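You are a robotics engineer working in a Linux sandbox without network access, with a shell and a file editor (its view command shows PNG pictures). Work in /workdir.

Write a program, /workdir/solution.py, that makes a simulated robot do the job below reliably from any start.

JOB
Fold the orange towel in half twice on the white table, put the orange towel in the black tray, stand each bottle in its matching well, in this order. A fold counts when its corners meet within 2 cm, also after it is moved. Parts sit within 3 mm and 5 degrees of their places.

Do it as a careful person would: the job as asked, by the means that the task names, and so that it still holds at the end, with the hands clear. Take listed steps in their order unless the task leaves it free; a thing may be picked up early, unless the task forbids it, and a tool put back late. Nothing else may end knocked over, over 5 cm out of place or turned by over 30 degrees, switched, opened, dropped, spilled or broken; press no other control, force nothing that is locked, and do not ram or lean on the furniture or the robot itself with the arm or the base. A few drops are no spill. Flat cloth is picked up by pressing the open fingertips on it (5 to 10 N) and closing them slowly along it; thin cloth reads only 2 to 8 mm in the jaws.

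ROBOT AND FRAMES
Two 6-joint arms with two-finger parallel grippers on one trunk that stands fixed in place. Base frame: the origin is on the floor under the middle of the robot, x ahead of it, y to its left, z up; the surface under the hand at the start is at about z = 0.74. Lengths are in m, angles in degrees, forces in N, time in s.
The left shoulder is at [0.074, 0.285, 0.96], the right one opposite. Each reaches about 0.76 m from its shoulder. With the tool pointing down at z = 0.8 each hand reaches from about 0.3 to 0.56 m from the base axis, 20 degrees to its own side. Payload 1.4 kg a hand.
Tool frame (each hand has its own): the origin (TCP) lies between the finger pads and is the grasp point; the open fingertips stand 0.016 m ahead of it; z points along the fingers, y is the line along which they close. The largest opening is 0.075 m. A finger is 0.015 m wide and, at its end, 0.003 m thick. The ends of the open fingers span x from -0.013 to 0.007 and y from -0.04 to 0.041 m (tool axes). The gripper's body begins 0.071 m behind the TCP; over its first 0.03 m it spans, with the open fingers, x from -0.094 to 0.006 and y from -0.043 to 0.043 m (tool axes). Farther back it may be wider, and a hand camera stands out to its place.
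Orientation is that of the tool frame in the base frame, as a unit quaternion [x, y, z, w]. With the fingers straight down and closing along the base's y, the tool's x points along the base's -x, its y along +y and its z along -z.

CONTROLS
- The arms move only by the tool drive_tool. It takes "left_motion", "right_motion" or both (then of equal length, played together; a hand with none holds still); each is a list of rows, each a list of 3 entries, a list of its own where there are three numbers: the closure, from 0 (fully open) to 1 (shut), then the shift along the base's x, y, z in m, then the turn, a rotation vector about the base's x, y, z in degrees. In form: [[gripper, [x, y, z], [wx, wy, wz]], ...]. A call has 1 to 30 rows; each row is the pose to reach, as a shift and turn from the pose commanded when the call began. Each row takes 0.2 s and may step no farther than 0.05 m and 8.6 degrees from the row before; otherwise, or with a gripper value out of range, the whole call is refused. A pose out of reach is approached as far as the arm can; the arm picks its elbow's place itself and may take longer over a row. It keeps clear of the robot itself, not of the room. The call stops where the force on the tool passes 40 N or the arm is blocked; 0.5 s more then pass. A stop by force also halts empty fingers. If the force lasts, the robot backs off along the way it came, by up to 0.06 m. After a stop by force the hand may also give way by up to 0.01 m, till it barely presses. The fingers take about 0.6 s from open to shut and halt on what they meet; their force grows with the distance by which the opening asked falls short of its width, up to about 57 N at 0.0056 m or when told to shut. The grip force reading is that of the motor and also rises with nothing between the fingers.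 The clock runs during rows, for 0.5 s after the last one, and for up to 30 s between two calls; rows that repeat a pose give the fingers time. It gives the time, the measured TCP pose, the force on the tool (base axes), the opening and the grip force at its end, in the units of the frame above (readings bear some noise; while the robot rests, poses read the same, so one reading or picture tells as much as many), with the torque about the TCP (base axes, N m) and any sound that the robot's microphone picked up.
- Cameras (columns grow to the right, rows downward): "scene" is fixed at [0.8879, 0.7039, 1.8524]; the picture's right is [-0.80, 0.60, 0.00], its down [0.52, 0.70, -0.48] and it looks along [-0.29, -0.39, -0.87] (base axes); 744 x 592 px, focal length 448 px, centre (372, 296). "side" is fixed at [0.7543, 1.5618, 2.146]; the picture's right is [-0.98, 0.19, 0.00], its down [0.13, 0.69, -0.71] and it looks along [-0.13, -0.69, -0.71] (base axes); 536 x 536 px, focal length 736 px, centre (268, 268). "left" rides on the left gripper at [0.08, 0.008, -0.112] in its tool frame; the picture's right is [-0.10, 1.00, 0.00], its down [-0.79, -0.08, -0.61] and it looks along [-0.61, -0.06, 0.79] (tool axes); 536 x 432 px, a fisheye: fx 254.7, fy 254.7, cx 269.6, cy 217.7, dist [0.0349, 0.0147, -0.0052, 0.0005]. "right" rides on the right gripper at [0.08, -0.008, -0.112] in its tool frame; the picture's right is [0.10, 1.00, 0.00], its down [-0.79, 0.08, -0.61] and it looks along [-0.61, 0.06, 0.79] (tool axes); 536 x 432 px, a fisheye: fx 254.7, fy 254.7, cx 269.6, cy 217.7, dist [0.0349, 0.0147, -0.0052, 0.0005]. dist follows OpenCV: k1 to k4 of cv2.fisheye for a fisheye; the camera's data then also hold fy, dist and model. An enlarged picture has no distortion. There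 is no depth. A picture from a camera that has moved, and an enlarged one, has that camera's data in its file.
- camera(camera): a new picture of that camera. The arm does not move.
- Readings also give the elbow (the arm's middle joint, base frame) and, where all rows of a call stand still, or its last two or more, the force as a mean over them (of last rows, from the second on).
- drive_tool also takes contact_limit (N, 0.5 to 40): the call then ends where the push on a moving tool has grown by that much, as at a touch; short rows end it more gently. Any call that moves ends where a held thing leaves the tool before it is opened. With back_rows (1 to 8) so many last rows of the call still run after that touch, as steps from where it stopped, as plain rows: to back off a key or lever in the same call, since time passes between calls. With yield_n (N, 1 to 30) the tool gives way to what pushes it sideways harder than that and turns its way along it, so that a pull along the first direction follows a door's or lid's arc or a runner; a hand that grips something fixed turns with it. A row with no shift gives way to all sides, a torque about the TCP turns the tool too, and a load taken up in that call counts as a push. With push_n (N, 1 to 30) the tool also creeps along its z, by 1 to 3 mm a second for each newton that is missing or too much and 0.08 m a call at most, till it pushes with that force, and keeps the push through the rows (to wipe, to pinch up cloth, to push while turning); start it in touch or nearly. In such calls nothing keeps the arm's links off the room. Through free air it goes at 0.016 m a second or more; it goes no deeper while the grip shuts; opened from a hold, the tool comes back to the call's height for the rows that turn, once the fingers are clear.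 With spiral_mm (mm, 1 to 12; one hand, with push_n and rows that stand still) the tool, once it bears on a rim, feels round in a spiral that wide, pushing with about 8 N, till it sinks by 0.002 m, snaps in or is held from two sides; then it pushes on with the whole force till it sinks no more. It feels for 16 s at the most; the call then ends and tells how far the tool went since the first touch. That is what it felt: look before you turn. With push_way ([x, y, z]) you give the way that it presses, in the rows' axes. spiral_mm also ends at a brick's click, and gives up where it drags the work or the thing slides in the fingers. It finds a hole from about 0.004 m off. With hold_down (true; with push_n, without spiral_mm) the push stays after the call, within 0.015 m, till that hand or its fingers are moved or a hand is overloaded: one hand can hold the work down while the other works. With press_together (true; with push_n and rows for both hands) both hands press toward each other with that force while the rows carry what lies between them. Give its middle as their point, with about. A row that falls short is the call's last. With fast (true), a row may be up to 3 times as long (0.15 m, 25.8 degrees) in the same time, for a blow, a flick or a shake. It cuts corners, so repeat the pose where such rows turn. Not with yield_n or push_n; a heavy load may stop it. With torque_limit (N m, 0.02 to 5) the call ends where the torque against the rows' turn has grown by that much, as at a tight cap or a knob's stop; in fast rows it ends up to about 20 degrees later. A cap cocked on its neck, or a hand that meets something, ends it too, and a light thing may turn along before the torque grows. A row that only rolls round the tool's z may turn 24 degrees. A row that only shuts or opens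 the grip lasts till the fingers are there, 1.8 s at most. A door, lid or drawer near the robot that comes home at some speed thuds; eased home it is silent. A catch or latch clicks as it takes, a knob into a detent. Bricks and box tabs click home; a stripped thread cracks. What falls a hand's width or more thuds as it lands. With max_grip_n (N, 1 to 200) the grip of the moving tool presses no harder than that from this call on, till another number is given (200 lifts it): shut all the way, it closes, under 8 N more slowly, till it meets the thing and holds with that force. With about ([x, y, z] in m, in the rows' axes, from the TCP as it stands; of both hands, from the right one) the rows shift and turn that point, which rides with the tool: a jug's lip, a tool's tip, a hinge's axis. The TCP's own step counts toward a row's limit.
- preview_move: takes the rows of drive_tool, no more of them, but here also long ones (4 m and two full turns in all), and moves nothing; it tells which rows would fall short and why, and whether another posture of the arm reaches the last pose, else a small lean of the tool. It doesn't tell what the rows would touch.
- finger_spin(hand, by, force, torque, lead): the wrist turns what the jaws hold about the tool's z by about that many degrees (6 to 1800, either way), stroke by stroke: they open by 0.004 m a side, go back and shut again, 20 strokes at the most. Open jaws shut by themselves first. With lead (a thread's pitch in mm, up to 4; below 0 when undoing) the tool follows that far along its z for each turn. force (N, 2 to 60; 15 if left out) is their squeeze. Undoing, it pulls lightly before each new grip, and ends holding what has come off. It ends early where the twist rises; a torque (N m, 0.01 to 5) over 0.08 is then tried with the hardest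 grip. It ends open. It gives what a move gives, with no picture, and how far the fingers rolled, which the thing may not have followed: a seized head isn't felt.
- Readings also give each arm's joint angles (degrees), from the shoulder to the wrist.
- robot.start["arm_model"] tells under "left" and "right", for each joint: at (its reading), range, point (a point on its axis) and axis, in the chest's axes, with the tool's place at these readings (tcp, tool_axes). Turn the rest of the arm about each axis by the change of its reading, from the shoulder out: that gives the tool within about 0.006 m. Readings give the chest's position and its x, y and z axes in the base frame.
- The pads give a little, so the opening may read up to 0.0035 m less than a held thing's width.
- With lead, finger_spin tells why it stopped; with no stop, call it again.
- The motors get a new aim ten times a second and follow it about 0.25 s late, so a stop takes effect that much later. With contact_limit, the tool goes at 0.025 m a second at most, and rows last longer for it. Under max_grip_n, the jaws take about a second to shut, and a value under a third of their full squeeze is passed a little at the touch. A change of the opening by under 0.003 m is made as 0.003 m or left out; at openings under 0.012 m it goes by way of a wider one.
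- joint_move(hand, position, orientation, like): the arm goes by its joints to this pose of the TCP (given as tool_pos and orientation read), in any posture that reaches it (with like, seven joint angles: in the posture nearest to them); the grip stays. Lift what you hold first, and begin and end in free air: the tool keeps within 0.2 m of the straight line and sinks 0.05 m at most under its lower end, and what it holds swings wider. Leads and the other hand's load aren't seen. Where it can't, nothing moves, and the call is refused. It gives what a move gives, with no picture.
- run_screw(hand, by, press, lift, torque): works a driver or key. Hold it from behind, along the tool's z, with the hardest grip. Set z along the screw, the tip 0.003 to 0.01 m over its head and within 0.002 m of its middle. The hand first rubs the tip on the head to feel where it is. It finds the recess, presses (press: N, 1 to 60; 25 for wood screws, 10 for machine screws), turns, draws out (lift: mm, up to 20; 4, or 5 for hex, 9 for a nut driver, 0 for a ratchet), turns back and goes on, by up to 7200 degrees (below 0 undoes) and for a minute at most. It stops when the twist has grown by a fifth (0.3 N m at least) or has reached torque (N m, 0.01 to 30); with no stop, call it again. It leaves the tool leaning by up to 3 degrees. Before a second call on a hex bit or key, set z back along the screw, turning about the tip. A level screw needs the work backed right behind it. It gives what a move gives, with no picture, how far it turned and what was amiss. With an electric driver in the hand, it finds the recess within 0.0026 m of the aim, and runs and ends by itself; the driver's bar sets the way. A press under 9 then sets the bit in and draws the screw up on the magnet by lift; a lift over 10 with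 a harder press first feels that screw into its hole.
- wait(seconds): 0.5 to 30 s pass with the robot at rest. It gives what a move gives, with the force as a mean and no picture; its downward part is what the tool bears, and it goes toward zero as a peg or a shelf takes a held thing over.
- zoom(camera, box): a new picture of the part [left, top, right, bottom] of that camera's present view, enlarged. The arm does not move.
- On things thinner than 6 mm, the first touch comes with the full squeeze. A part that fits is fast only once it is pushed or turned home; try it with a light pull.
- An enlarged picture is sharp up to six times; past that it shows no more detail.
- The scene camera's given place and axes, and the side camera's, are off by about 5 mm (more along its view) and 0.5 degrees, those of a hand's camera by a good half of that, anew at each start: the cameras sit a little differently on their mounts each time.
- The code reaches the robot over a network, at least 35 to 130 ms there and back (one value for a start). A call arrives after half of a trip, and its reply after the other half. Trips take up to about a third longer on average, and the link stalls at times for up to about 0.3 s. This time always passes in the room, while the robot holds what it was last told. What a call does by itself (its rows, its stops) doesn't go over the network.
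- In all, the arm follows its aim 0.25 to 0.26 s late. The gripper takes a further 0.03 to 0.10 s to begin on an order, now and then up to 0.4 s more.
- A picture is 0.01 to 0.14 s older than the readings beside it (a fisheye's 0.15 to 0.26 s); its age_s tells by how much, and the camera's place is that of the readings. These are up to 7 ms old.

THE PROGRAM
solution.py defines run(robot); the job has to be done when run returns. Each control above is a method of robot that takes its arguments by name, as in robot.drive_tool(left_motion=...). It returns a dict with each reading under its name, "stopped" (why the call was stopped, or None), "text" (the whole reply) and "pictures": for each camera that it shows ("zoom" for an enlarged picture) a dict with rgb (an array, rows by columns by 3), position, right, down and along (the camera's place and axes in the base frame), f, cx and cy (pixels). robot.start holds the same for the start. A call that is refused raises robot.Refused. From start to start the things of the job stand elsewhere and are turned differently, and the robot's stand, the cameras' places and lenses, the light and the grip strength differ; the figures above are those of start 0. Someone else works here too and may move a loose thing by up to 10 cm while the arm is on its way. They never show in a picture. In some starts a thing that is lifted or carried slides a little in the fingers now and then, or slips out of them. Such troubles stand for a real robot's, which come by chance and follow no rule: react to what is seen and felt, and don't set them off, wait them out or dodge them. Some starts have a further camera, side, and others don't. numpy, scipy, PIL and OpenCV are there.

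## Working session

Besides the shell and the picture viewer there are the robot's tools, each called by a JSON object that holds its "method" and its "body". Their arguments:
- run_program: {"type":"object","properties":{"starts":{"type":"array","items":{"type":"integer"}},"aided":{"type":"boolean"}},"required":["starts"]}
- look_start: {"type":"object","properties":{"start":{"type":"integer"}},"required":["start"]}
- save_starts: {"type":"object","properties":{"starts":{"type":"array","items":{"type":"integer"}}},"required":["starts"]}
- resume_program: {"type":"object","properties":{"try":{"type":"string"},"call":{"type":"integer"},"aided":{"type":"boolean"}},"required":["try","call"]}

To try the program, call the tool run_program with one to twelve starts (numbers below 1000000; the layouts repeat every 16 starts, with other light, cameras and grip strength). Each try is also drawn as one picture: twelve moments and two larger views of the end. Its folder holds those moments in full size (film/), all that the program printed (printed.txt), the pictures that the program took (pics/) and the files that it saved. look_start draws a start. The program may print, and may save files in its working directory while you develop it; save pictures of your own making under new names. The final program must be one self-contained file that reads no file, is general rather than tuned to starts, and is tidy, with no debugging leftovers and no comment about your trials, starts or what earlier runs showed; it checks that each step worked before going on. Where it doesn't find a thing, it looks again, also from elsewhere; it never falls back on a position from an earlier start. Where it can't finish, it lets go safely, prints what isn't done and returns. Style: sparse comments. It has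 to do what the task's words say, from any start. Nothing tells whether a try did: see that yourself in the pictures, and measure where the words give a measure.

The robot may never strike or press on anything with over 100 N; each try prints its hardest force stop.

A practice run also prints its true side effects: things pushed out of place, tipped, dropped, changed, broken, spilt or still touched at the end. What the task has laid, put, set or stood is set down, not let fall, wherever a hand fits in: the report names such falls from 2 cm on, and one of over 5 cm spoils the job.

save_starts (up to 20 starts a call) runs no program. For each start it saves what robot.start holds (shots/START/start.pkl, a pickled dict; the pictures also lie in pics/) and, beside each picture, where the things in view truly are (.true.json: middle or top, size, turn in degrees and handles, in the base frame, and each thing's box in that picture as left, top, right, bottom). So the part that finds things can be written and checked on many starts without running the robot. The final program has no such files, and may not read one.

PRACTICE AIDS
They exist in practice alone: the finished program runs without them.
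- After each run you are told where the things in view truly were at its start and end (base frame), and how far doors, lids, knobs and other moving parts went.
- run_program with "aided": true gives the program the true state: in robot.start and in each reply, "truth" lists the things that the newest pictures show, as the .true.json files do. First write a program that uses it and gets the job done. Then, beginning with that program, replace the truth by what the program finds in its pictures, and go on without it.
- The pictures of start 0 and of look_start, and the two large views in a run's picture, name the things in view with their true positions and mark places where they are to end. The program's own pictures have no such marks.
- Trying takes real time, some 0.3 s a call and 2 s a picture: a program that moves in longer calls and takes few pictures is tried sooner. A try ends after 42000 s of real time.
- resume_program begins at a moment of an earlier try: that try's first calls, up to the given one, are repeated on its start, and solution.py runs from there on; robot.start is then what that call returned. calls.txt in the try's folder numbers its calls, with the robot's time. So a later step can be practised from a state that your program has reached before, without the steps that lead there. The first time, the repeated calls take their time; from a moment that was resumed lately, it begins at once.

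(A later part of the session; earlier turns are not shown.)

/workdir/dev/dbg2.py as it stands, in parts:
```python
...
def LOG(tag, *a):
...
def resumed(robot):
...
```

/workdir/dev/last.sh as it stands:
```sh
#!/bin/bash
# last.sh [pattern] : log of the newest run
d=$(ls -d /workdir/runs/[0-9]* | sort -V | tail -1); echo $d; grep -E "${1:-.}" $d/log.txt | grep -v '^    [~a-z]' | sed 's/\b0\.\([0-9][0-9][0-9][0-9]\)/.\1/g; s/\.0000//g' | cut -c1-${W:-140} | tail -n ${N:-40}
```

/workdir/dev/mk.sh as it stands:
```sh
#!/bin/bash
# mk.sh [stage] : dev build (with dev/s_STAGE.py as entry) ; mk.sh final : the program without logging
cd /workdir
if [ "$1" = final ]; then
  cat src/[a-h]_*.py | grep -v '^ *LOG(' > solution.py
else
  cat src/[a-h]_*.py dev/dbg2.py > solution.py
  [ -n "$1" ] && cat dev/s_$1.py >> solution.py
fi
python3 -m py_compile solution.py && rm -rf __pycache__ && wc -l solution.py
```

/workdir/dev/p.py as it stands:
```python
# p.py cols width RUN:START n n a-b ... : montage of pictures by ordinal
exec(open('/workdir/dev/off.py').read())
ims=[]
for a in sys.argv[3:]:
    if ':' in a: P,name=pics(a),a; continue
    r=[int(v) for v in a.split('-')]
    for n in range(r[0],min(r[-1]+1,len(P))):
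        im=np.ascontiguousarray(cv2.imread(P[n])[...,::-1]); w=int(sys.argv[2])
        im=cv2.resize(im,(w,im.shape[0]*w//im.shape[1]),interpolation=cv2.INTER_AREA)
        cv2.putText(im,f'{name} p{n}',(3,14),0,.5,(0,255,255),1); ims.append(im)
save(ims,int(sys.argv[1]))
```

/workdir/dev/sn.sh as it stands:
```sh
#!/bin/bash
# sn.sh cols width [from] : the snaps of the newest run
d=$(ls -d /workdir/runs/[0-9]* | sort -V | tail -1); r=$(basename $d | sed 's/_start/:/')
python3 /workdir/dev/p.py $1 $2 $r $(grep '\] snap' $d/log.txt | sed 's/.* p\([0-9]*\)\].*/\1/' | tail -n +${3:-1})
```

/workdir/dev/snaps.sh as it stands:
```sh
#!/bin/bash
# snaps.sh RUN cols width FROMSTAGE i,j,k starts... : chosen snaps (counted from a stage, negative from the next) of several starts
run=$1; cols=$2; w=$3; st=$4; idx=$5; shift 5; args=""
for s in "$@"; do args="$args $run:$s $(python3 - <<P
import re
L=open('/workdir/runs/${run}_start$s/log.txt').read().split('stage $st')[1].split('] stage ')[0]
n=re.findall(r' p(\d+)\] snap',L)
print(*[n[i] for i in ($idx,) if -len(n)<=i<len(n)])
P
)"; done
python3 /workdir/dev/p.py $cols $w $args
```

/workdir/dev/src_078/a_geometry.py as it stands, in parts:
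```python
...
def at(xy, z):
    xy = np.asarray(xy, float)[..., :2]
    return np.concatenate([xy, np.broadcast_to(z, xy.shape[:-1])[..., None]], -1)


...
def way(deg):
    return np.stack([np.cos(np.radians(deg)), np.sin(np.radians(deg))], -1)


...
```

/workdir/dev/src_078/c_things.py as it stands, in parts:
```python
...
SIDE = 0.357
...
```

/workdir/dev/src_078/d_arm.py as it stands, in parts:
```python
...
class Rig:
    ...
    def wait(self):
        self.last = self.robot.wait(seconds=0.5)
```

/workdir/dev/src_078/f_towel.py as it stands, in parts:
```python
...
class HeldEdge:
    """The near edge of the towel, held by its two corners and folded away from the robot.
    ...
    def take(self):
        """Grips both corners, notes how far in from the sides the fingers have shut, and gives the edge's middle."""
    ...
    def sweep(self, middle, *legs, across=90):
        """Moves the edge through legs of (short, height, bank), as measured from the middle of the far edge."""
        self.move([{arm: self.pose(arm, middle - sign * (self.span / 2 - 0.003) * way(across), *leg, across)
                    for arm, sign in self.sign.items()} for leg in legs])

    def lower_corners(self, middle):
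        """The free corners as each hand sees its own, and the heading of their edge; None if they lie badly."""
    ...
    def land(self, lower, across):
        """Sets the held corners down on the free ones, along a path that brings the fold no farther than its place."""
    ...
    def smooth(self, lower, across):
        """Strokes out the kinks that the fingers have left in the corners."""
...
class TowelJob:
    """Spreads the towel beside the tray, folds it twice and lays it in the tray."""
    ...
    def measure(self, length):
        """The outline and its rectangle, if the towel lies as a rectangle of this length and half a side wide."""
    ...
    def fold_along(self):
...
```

View /tmp/m.png

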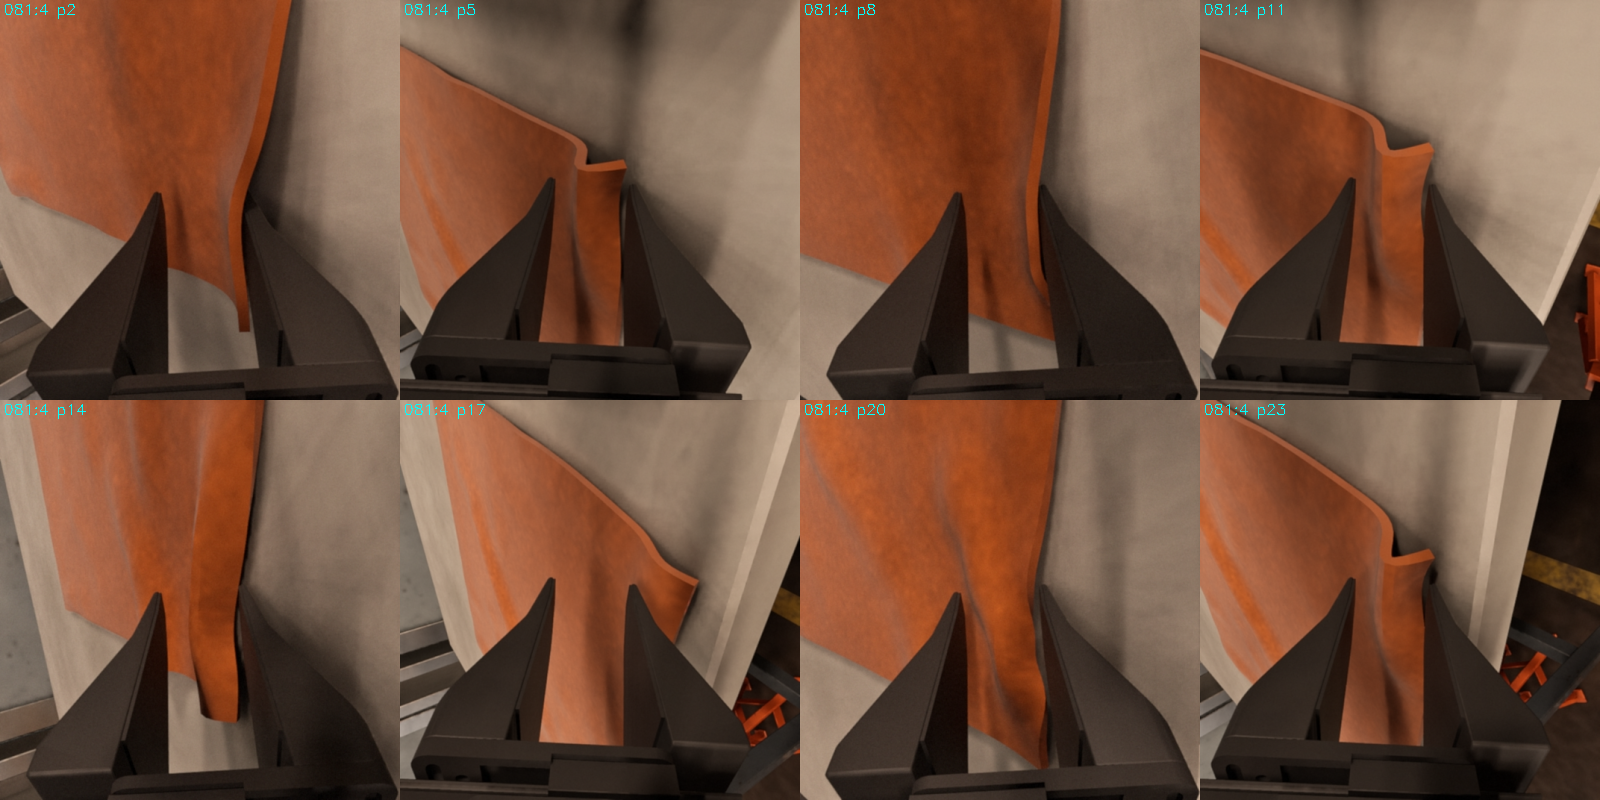

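```bash
cd /workdir && grep -E 'stage|snap' runs/078_start13/log.txt | sed -n 2,9p | cut -c1-90;  grep -E 'stage|snap|lower' runs/078_start11/log.txt | sed -n 14,28p | cut -c1-110; dev/snaps.sh 078 4 400 take2 0,1,2,3 11 7; cp /tmp/m.png /tmp/a.png; dev/snaps.sh 078 4 400 fold1 2,3 13 1; python3 -c "
import cv2,numpy as np
cv2.imwrite('/tmp/m.png',np.vstack([cv2.imread('/tmp/m.png'),cv2.imread('/tmp/a.png')]))"
```

```text
[288 p46] stage fold1
[321 p53] snap (742 170 744) (-303 -92 5) (676 495 745) (-278 -81 17)
[324 p54] snap (506 43 744) (-197 8 188) (536 389 743) (-205 -4 198)
[337 p59] snap (508 42 744) (-68 -5 5) (533 390 743) (-55 -17 15)
[340 p60] snap (508 42 744) (3 13 5) (533 390 743) (-20 -22 15)
[342 p60] stage fold_along
[349 p63] snap (508 42 744) (5 13 4) (532 390 743) (-18 -22 11)
[360 p66] snap (368 227 743) (22 -19 11) (708 209 744) (-11 5 4)
[323 p66] stage take2
[355 p73] snap (365 310 764) (11 2 17) (684 332 746) (-1 -7 14)
[358 p74] snap (469 307 760) (-162 1 198) (470 314 746) (-176 -5 196)
[361 p75] lower right [0.4785 0.1376] (([0.4991 0.1407] 1.0000))
[363 p76] lower left [0.4785 0.3161] (([0.4674 0.3179] 0.0000))
[367 p77] lower right [  9.  -12.6] [ 4.9 -1.2 -1.4]
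[369 p78] lower left [8.4 7. ] [-4.   0.  -2.3]
[371 p79] snap ALL 60 (469 318 746) ((-2 -4 11) (-58 -14 21) (-40 -11 28))
[374 p80] snap ALL 32 (467 319 746) ((-2 -3 6) (-28 -3 10) (-32 5 13))
[376 p80] stage stow
[383 p83] snap ALL 32 (467 319 746) ((-2 -2 6) (-28 -3 10) (-32 5 12))
[394 p86] snap ALL 26 (530 303 745) ((-2 -2 6) (-21 6 11) (-22 14 15))
[411 p90] snap ALL 27 (530 291 745) ((-2 -2 6) (-22 7 11) (-23 15 15))
[413 p91] snap ALL 30 (533 162 746) ((3 -8 4) (-20 0 9) (-23 7 12))
[415 p92] snap ALL 32 (550 1 765) ((-5 6 8) (-17 6 15) (-27 18 21))
```

View /tmp/m.png

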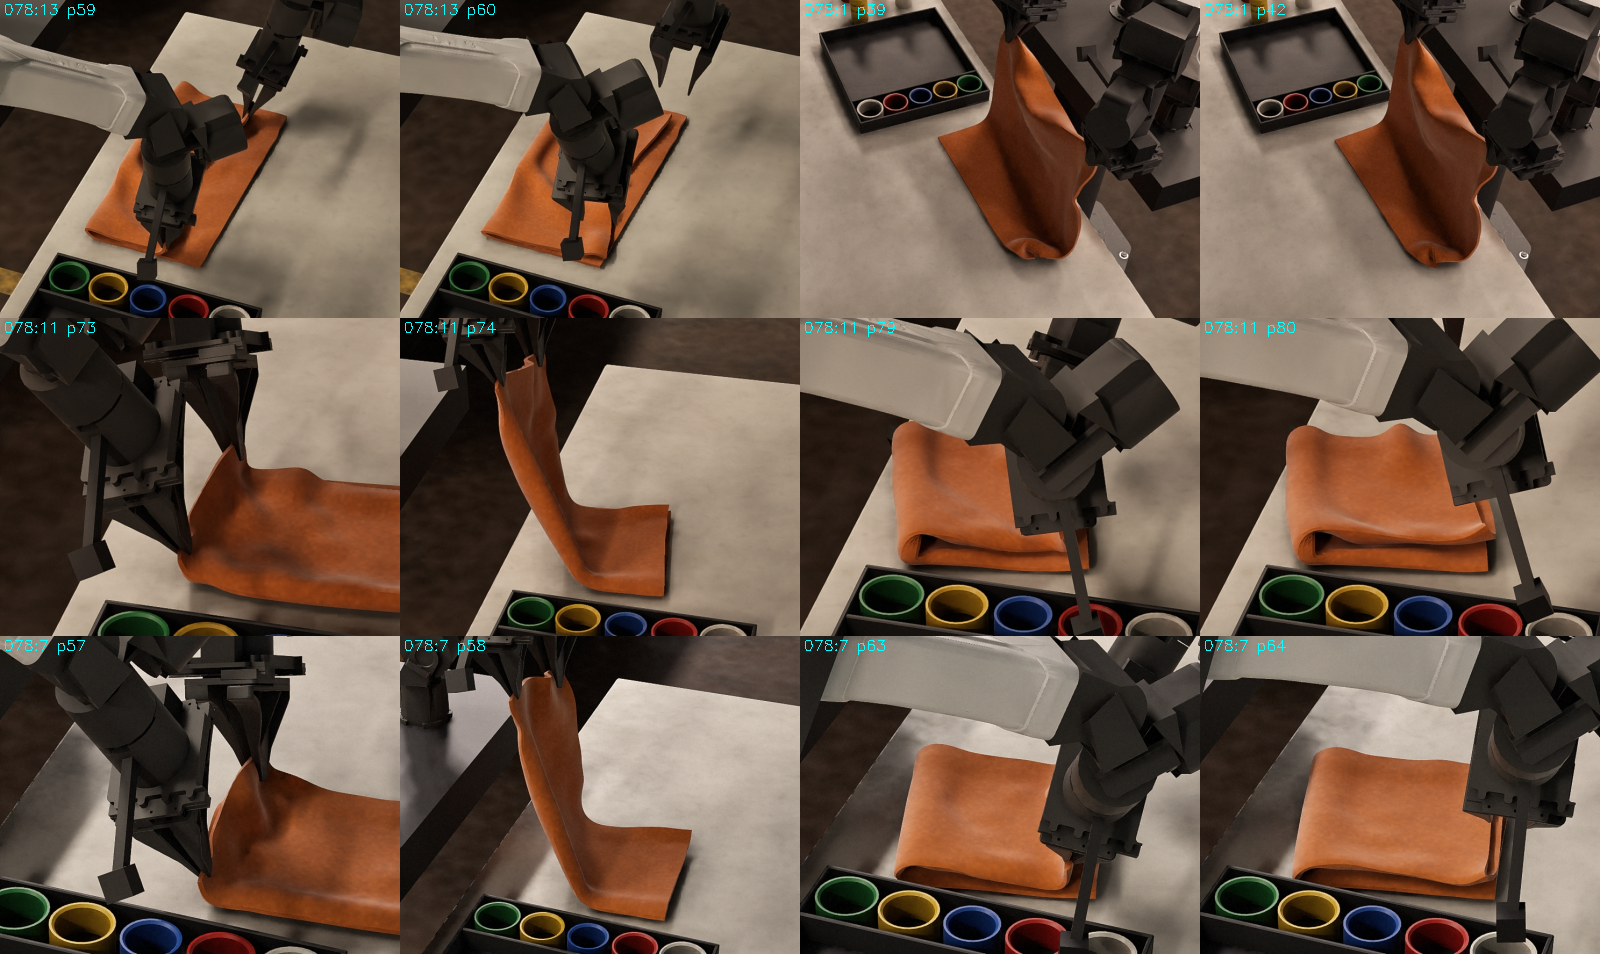

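```bash
cd /workdir && cat > dev/s_f4.py <<'E'


def fold(self, end):
    self.sweep(self.take() + SIDE * way(self.across - 90), (SIDE - 0.015, 0.06, 15), across=self.across)
    self.sweep(end, (0.15, 0.16, 12), (0.165, 0.24, 5))
    LOG('snap', self.rig, at(end - [0.08, 0], 0.83), 0.1 + self.span / 2)
    self.sweep(end, (0.05, 0.28, 0), (-0.05, 0.385, 0))
    self.rig.wait()
    LOG('snap', self.rig, at(end - [0.0, 0], 0.9), 0.15 + self.span / 2)
    self.sweep(end, (-0.03, 0.352, 0), (0.06, 0.338, 0), (0.095, 0.3, 0), (0.135, 0.25, 0))
    LOG('snap', self.rig, at(end - [0.08, 0], 0.83), 0.1 + self.span / 2)
    self.sweep(end, (0.175, 0.185, 0), (0.125, 0.128, -15))
    lower = self.lower_corners(end)
    self.land(*lower)
    self.smooth(*lower)


HeldEdge.fold = fold


def stage(robot):
    rig, tray = resumed(robot)
    job = TowelJob(rig, tray)
    job.middle = np.array([0.53, job.low[1] + 0.09])
    LOG('stage', 'fold_along')
    job.fold_along()
    LOG('stage', 'stow')
    job.measure(SIDE / 2)
E
dev/mk.sh f4
```

```text
1929 solution.py
```

{"method": "resume_program", "body": {"try": "073_start5", "call": 184, "aided": true}}

```text
start 5: the program ran to its end; ended at 374 s after 73 calls; force stops 0; side effects: none; picture: runs/082_start5/film.png
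truly, at the start (base frame, m): orange towel middle [0.368, 0.237, 0.761], its own corners [[0.336, 0.307, 0.743], [0.25, 0.215, 0.743], [0.524, 0.147, 0.746], [0.393, 0.35, 0.746]], 30% lying open; white table top [0.5, 0.015, 0.74], turned -90.0 degrees; black tray top [0.32, -0.208, 0.744], turned -90.0 degrees; glaze bottle middle [0.297, -0.411, 0.795], turned -22.0 degrees; polish bottle middle [0.202, -0.494, 0.795], turned -43.0 degrees; sealant bottle middle [0.614, -0.326, 0.79], turned 104.0 degrees; compound bottle middle [0.535, -0.355, 0.79], turned 24.0 degrees; wax bottle middle [0.464, -0.414, 0.785], turned -92.0 degrees; black tray middle [0.32, -0.175, 0.755], turned -90.0 degrees; timing belt middle [0.38, -0.835, 0.751], turned 0.0 degrees
truly, at the end (base frame, m): orange towel middle [0.322, 0.101, 0.753], its own corners [[0.393, 0.192, 0.749], [0.404, 0.198, 0.759], [0.386, 0.189, 0.769], [0.402, 0.186, 0.743]], 27% lying open; white table top [0.5, 0.015, 0.74], turned -90.0 degrees; black tray top [0.32, -0.208, 0.744], turned -90.0 degrees; glaze bottle middle [0.297, -0.411, 0.795], turned -22.0 degrees; polish bottle middle [0.202, -0.494, 0.795], turned -43.0 degrees; sealant bottle middle [0.614, -0.326, 0.79], turned 104.0 degrees; compound bottle middle [0.535, -0.355, 0.79], turned 24.0 degrees; wax bottle middle [0.464, -0.414, 0.785], turned -92.0 degrees; black tray middle [0.32, -0.175, 0.755], turned -90.0 degrees
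```

```bash
cd /workdir && dev/last.sh 'snap|raw|held|setb|crash|Error|lower'; dev/sn.sh 4 400 2
```

```text
/workdir/runs/082_start5
   raw [[705, 238, 748], [363, 222, 755], [353, 215, 743], [702, 241, 743]]
[7 p3] snap (353 215 743) (10 7 12) (702 241 743) (3 -3 5)
[23 p6] held right .0040
[38 p9] held left .0084
   raw [[684, 247, 749], [364, 216, 772], [373, 210, 765], [682, 251, 743]]
[39 p10] snap (373 210 765) (-9 6 7) (682 251 743) (2 -4 6)
   raw [[406, 194, 749], [235, 203, 952], [244, 197, 943], [404, 198, 743]]
[42 p11] snap (406 194 749) (-162 3 194) (404 198 743) (-169 5 209)
   raw [[437, 175, 777], [421, 197, 1093], [434, 190, 1088], [429, 167, 764]]
[45 p12] snap (429 167 764) (8 8 13) (434 190 1088) (-13 7 5)
   raw [[390, 193, 749], [261, 201, 962], [271, 197, 952], [399, 187, 744]]
[47 p13] snap (399 187 744) (-9 6 5) (271 197 952) (-10 4 10)
[50 p14] lower right [0.41   .0359] (([.4221 .0319] 1))
[52 p15] lower left [0.41   .2144] (([.3834 .2037] 1))
[56 p16] lower right [ 1.  -5.3] [ 2.1 -3.5 -4.7]
[58 p17] lower left [-2.3  6.4] [-4.1  4.1 -1.8]
   raw [[390, 193, 750], [340, 185, 778], [344, 180, 763], [399, 187, 745]]
[60 p18] snap ALL 59 (399 187 745) ((-9 6 5) (-55 -7 18) (-59 -2 33))
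   raw [[390, 193, 749], [400, 199, 761], [378, 188, 774], [399, 187, 743]]
[63 p19] snap ALL 25 (399 187 743) ((-9 6 6) (1 12 18) (-21 1 31))
   raw [[393, 192, 749], [404, 198, 759], [386, 189, 769], [402, 186, 743]]
[72 p22] snap ALL 20 (402 186 743) ((-9 6 6) (2 12 16) (-16 3 26))
```

View /tmp/m.png

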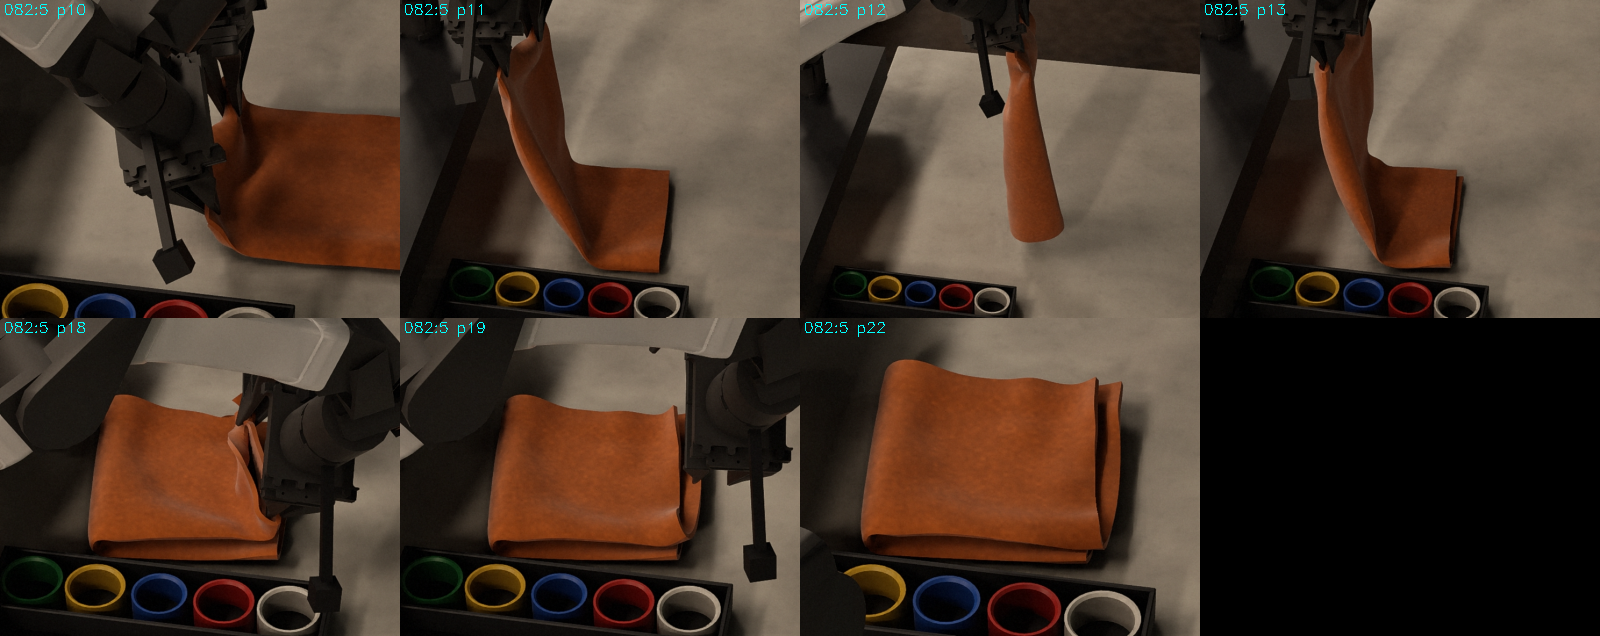

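```bash
cd /workdir && for s in 11 13; do echo == $s; sed '/stage fold1/q' runs/078_start$s/log.txt | grep -E '\] (shape|pull|setback)' | sed 's/0\.0000//g; s/\b0\.\([0-9][0-9][0-9]\)[0-9]*/.\1/g; s/  */ /g' | cut -c1-100 | paste - - | cut -c1-190; done; cat dev/see.py | head -40
```

```text
== 11
[42 p13] shape .315 (((441 406) (368 296) (646 242) (479 433)) .320)	[42 p13] pull L [.566 .441] [.641 .653]
[57 p15] shape .537 (((445 484) (515 262) (786 492) (627 626)) .590)	[57 p15] pull NR [.512 .266] 1.0000 [.368 .137]
[78 p19] shape .867 (((370 453) (368 120) (698 200) (638 550)) .900)	[78 p19] pull NL [.351 .438] [.388 .647]
[93 p21] shape .796 (((399 656) (284 374) (611 238) (663 582)) .830)	[93 p21] pull FR [.614 .245] 1.0000 [.717 .127]
[116 p25] shape .743 (((456 544) (365 248) (694 133) (730 481)) .820)	[116 p25] pull NL [.464 .554] [.388 .647]
[131 p27] shape .782 (((375 642) (317 333) (659 243) (664 594)) .820)	[131 p27] pull FR [.666 .247] .390 [.717 .127]
[147 p29] shape .757 (((441 551) (367 254) (685 117) (746 455)) .810)	[147 p29] pull NL [.452 .549] [.388 .647]
[162 p31] shape .783 (((385 663) (311 378) (632 228) (684 575)) .810)	[162 p31] pull FR [.639 .236] 1.0000 [.717 .127]
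[185 p35] shape .733 (((438 554) (386 256) (700 120) (751 456)) .760)	[185 p35] pull NL [.459 .565] [.388 .647]
[201 p37] shape .798 .014 (((376 644) (330 334) (662 224) (688 572)) .820)	[201 p37] pull NR [.342 .338] 1.0000 [.368 .137]
[222 p41] shape .908 (((273 452) (363 130) (688 214) (612 562)) .960)	[222 p41] pull FL [0.61 .560] 1.0000 [.712 .490]
[245 p45] shape .811 (((354 503) (352 146) (700 223) (697 457)) .830)	
== 13
[42 p13] shape .293 (((446 237) (363 152) (596 103) (467 261)) .290)	[42 p13] pull L [.422 .270] [.650 .556 ]
[60 p16] shape .423 (((672 535) (473 421) (590 194) (719 477)) .450)	[60 p16] pull NR [.591 .206] .031 [.370 .036 ]
[79 p19] shape .465 (((626 327) (396 341) (371 25) (629 238)) .490)	[79 p19] pull FL [.665 .325] .123 [.701 .525]
[98 p22] shape .486 (((704 454) (412 363) (518 109) (702 392)) .510)	[98 p22] pull NR [.518 .122] [.370 .036 ]
[114 p24] shape .572 (((685 388) (380 352) (371 34) (652 215)) .610)	[114 p24] pull FL [.663 .417] .043 [.701 .525]
[123 p25] setback the fingers did not catch the towel	[129 p26] shape .578 (((676 399) (380 352) (378 40) (657 228)) .620)
[129 p26] pull FL [.663 .424 ] [.701 .525]	[145 p28] shape .615 (((710 502) (414 413) (465 99) (720 319)) .660)
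[145 p28] pull NR [.466 .107] [.370 .036 ]	[161 p30] shape .571 (((672 403) (366 337) (366 31) (653 202)) .620)
[161 p30] pull FL [.659 .422] [.701 .525]	[177 p32] shape .650 (((704 493) (404 408) (468 84) (727 306)) .700)
[177 p32] pull NR [.465 .094] [.370 .036 ]	[193 p34] shape .617 (((668 415) (366 352) (372 28) (662 192)) .660)
[193 p34] pull FL [.657 .431] [.701 .525]	[209 p36] shape .685 (((708 497) (406 422) (455 89) (734 287)) .730)
[209 p36] pull NR [.455 .096] .101 [.370 .036 ]	[225 p38] shape .661 (((659 436) (366 363) (375 28) (668 183)) .700)
[225 p38] pull FL [.650 .445] [.701 .525]	[234 p39] setback the fingers did not catch the towel
[240 p40] shape .675 (((657 445) (373 375) (390 39) (685 201)) .720)	[240 p40] pull FL [.665 .450] [.701 .525]
[256 p42] shape .723 (((697 501) (392 416) (453 81) (761 225)) .780)	[256 p42] pull NR [.453 .089] .426 [.370 .036 ]
[272 p44] shape .729 (((653 457) (363 373) (369 39) (695 119)) .780)	[272 p44] pull FL [.663 .459] [.701 .525]
[288 p46] shape .787 (((682 501) (376 416) (424 76) (750 185)) .850)	


def white_of(rgb):
    """Colour cast of a picture, from its brighter, pale pixels."""
    p = rgb.reshape(-1, 3)[::5].astype(float)
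    top = p.max(1)
    p = p[(p.min(1) > 0.55 * top) & (top < 250)]
    level = p.mean(1)
    white = np.median(p[level >= np.percentile(level, 70)], 0)
    return white / white.mean()


def to_hsv(rgb, white):
    return cv2.cvtColor(cv2.GaussianBlur((rgb / white / 255).astype(np.float32), (0, 0), 0.7), cv2.COLOR_RGB2HSV)


def is_orange(hsv):
    return (np.abs(hsv[..., 0] - 20) < 11) & (hsv[..., 1] > 0.42) & (hsv[..., 2] > 0.08)


class Patch:
    """A level square of the scene, resampled from a picture."""

    def __init__(self, view, centre, half, z, cell):
        self.cell, self.origin = cell, np.asarray(centre, float)[:2] - half
        ticks = np.arange(int(2 * half / cell) + 1) * cell
        self.xy = self.origin + np.stack(np.meshgrid(ticks, ticks), -1)
        self.pixels = view.project(np.dstack([self.xy, np.full(self.xy.shape[:2], z)])).astype(np.float32)

    def sample(self, image):
        return cv2.remap(image.astype(np.float32), self.pixels[..., 0], self.pixels[..., 1], cv2.INTER_LINEAR)
```

```bash
cd /workdir && python3 dev/p.py 6 270 078:11 19 21 25 27 29 37 078:13 19 24 28 32 38 44
```

```text
(no output)
```

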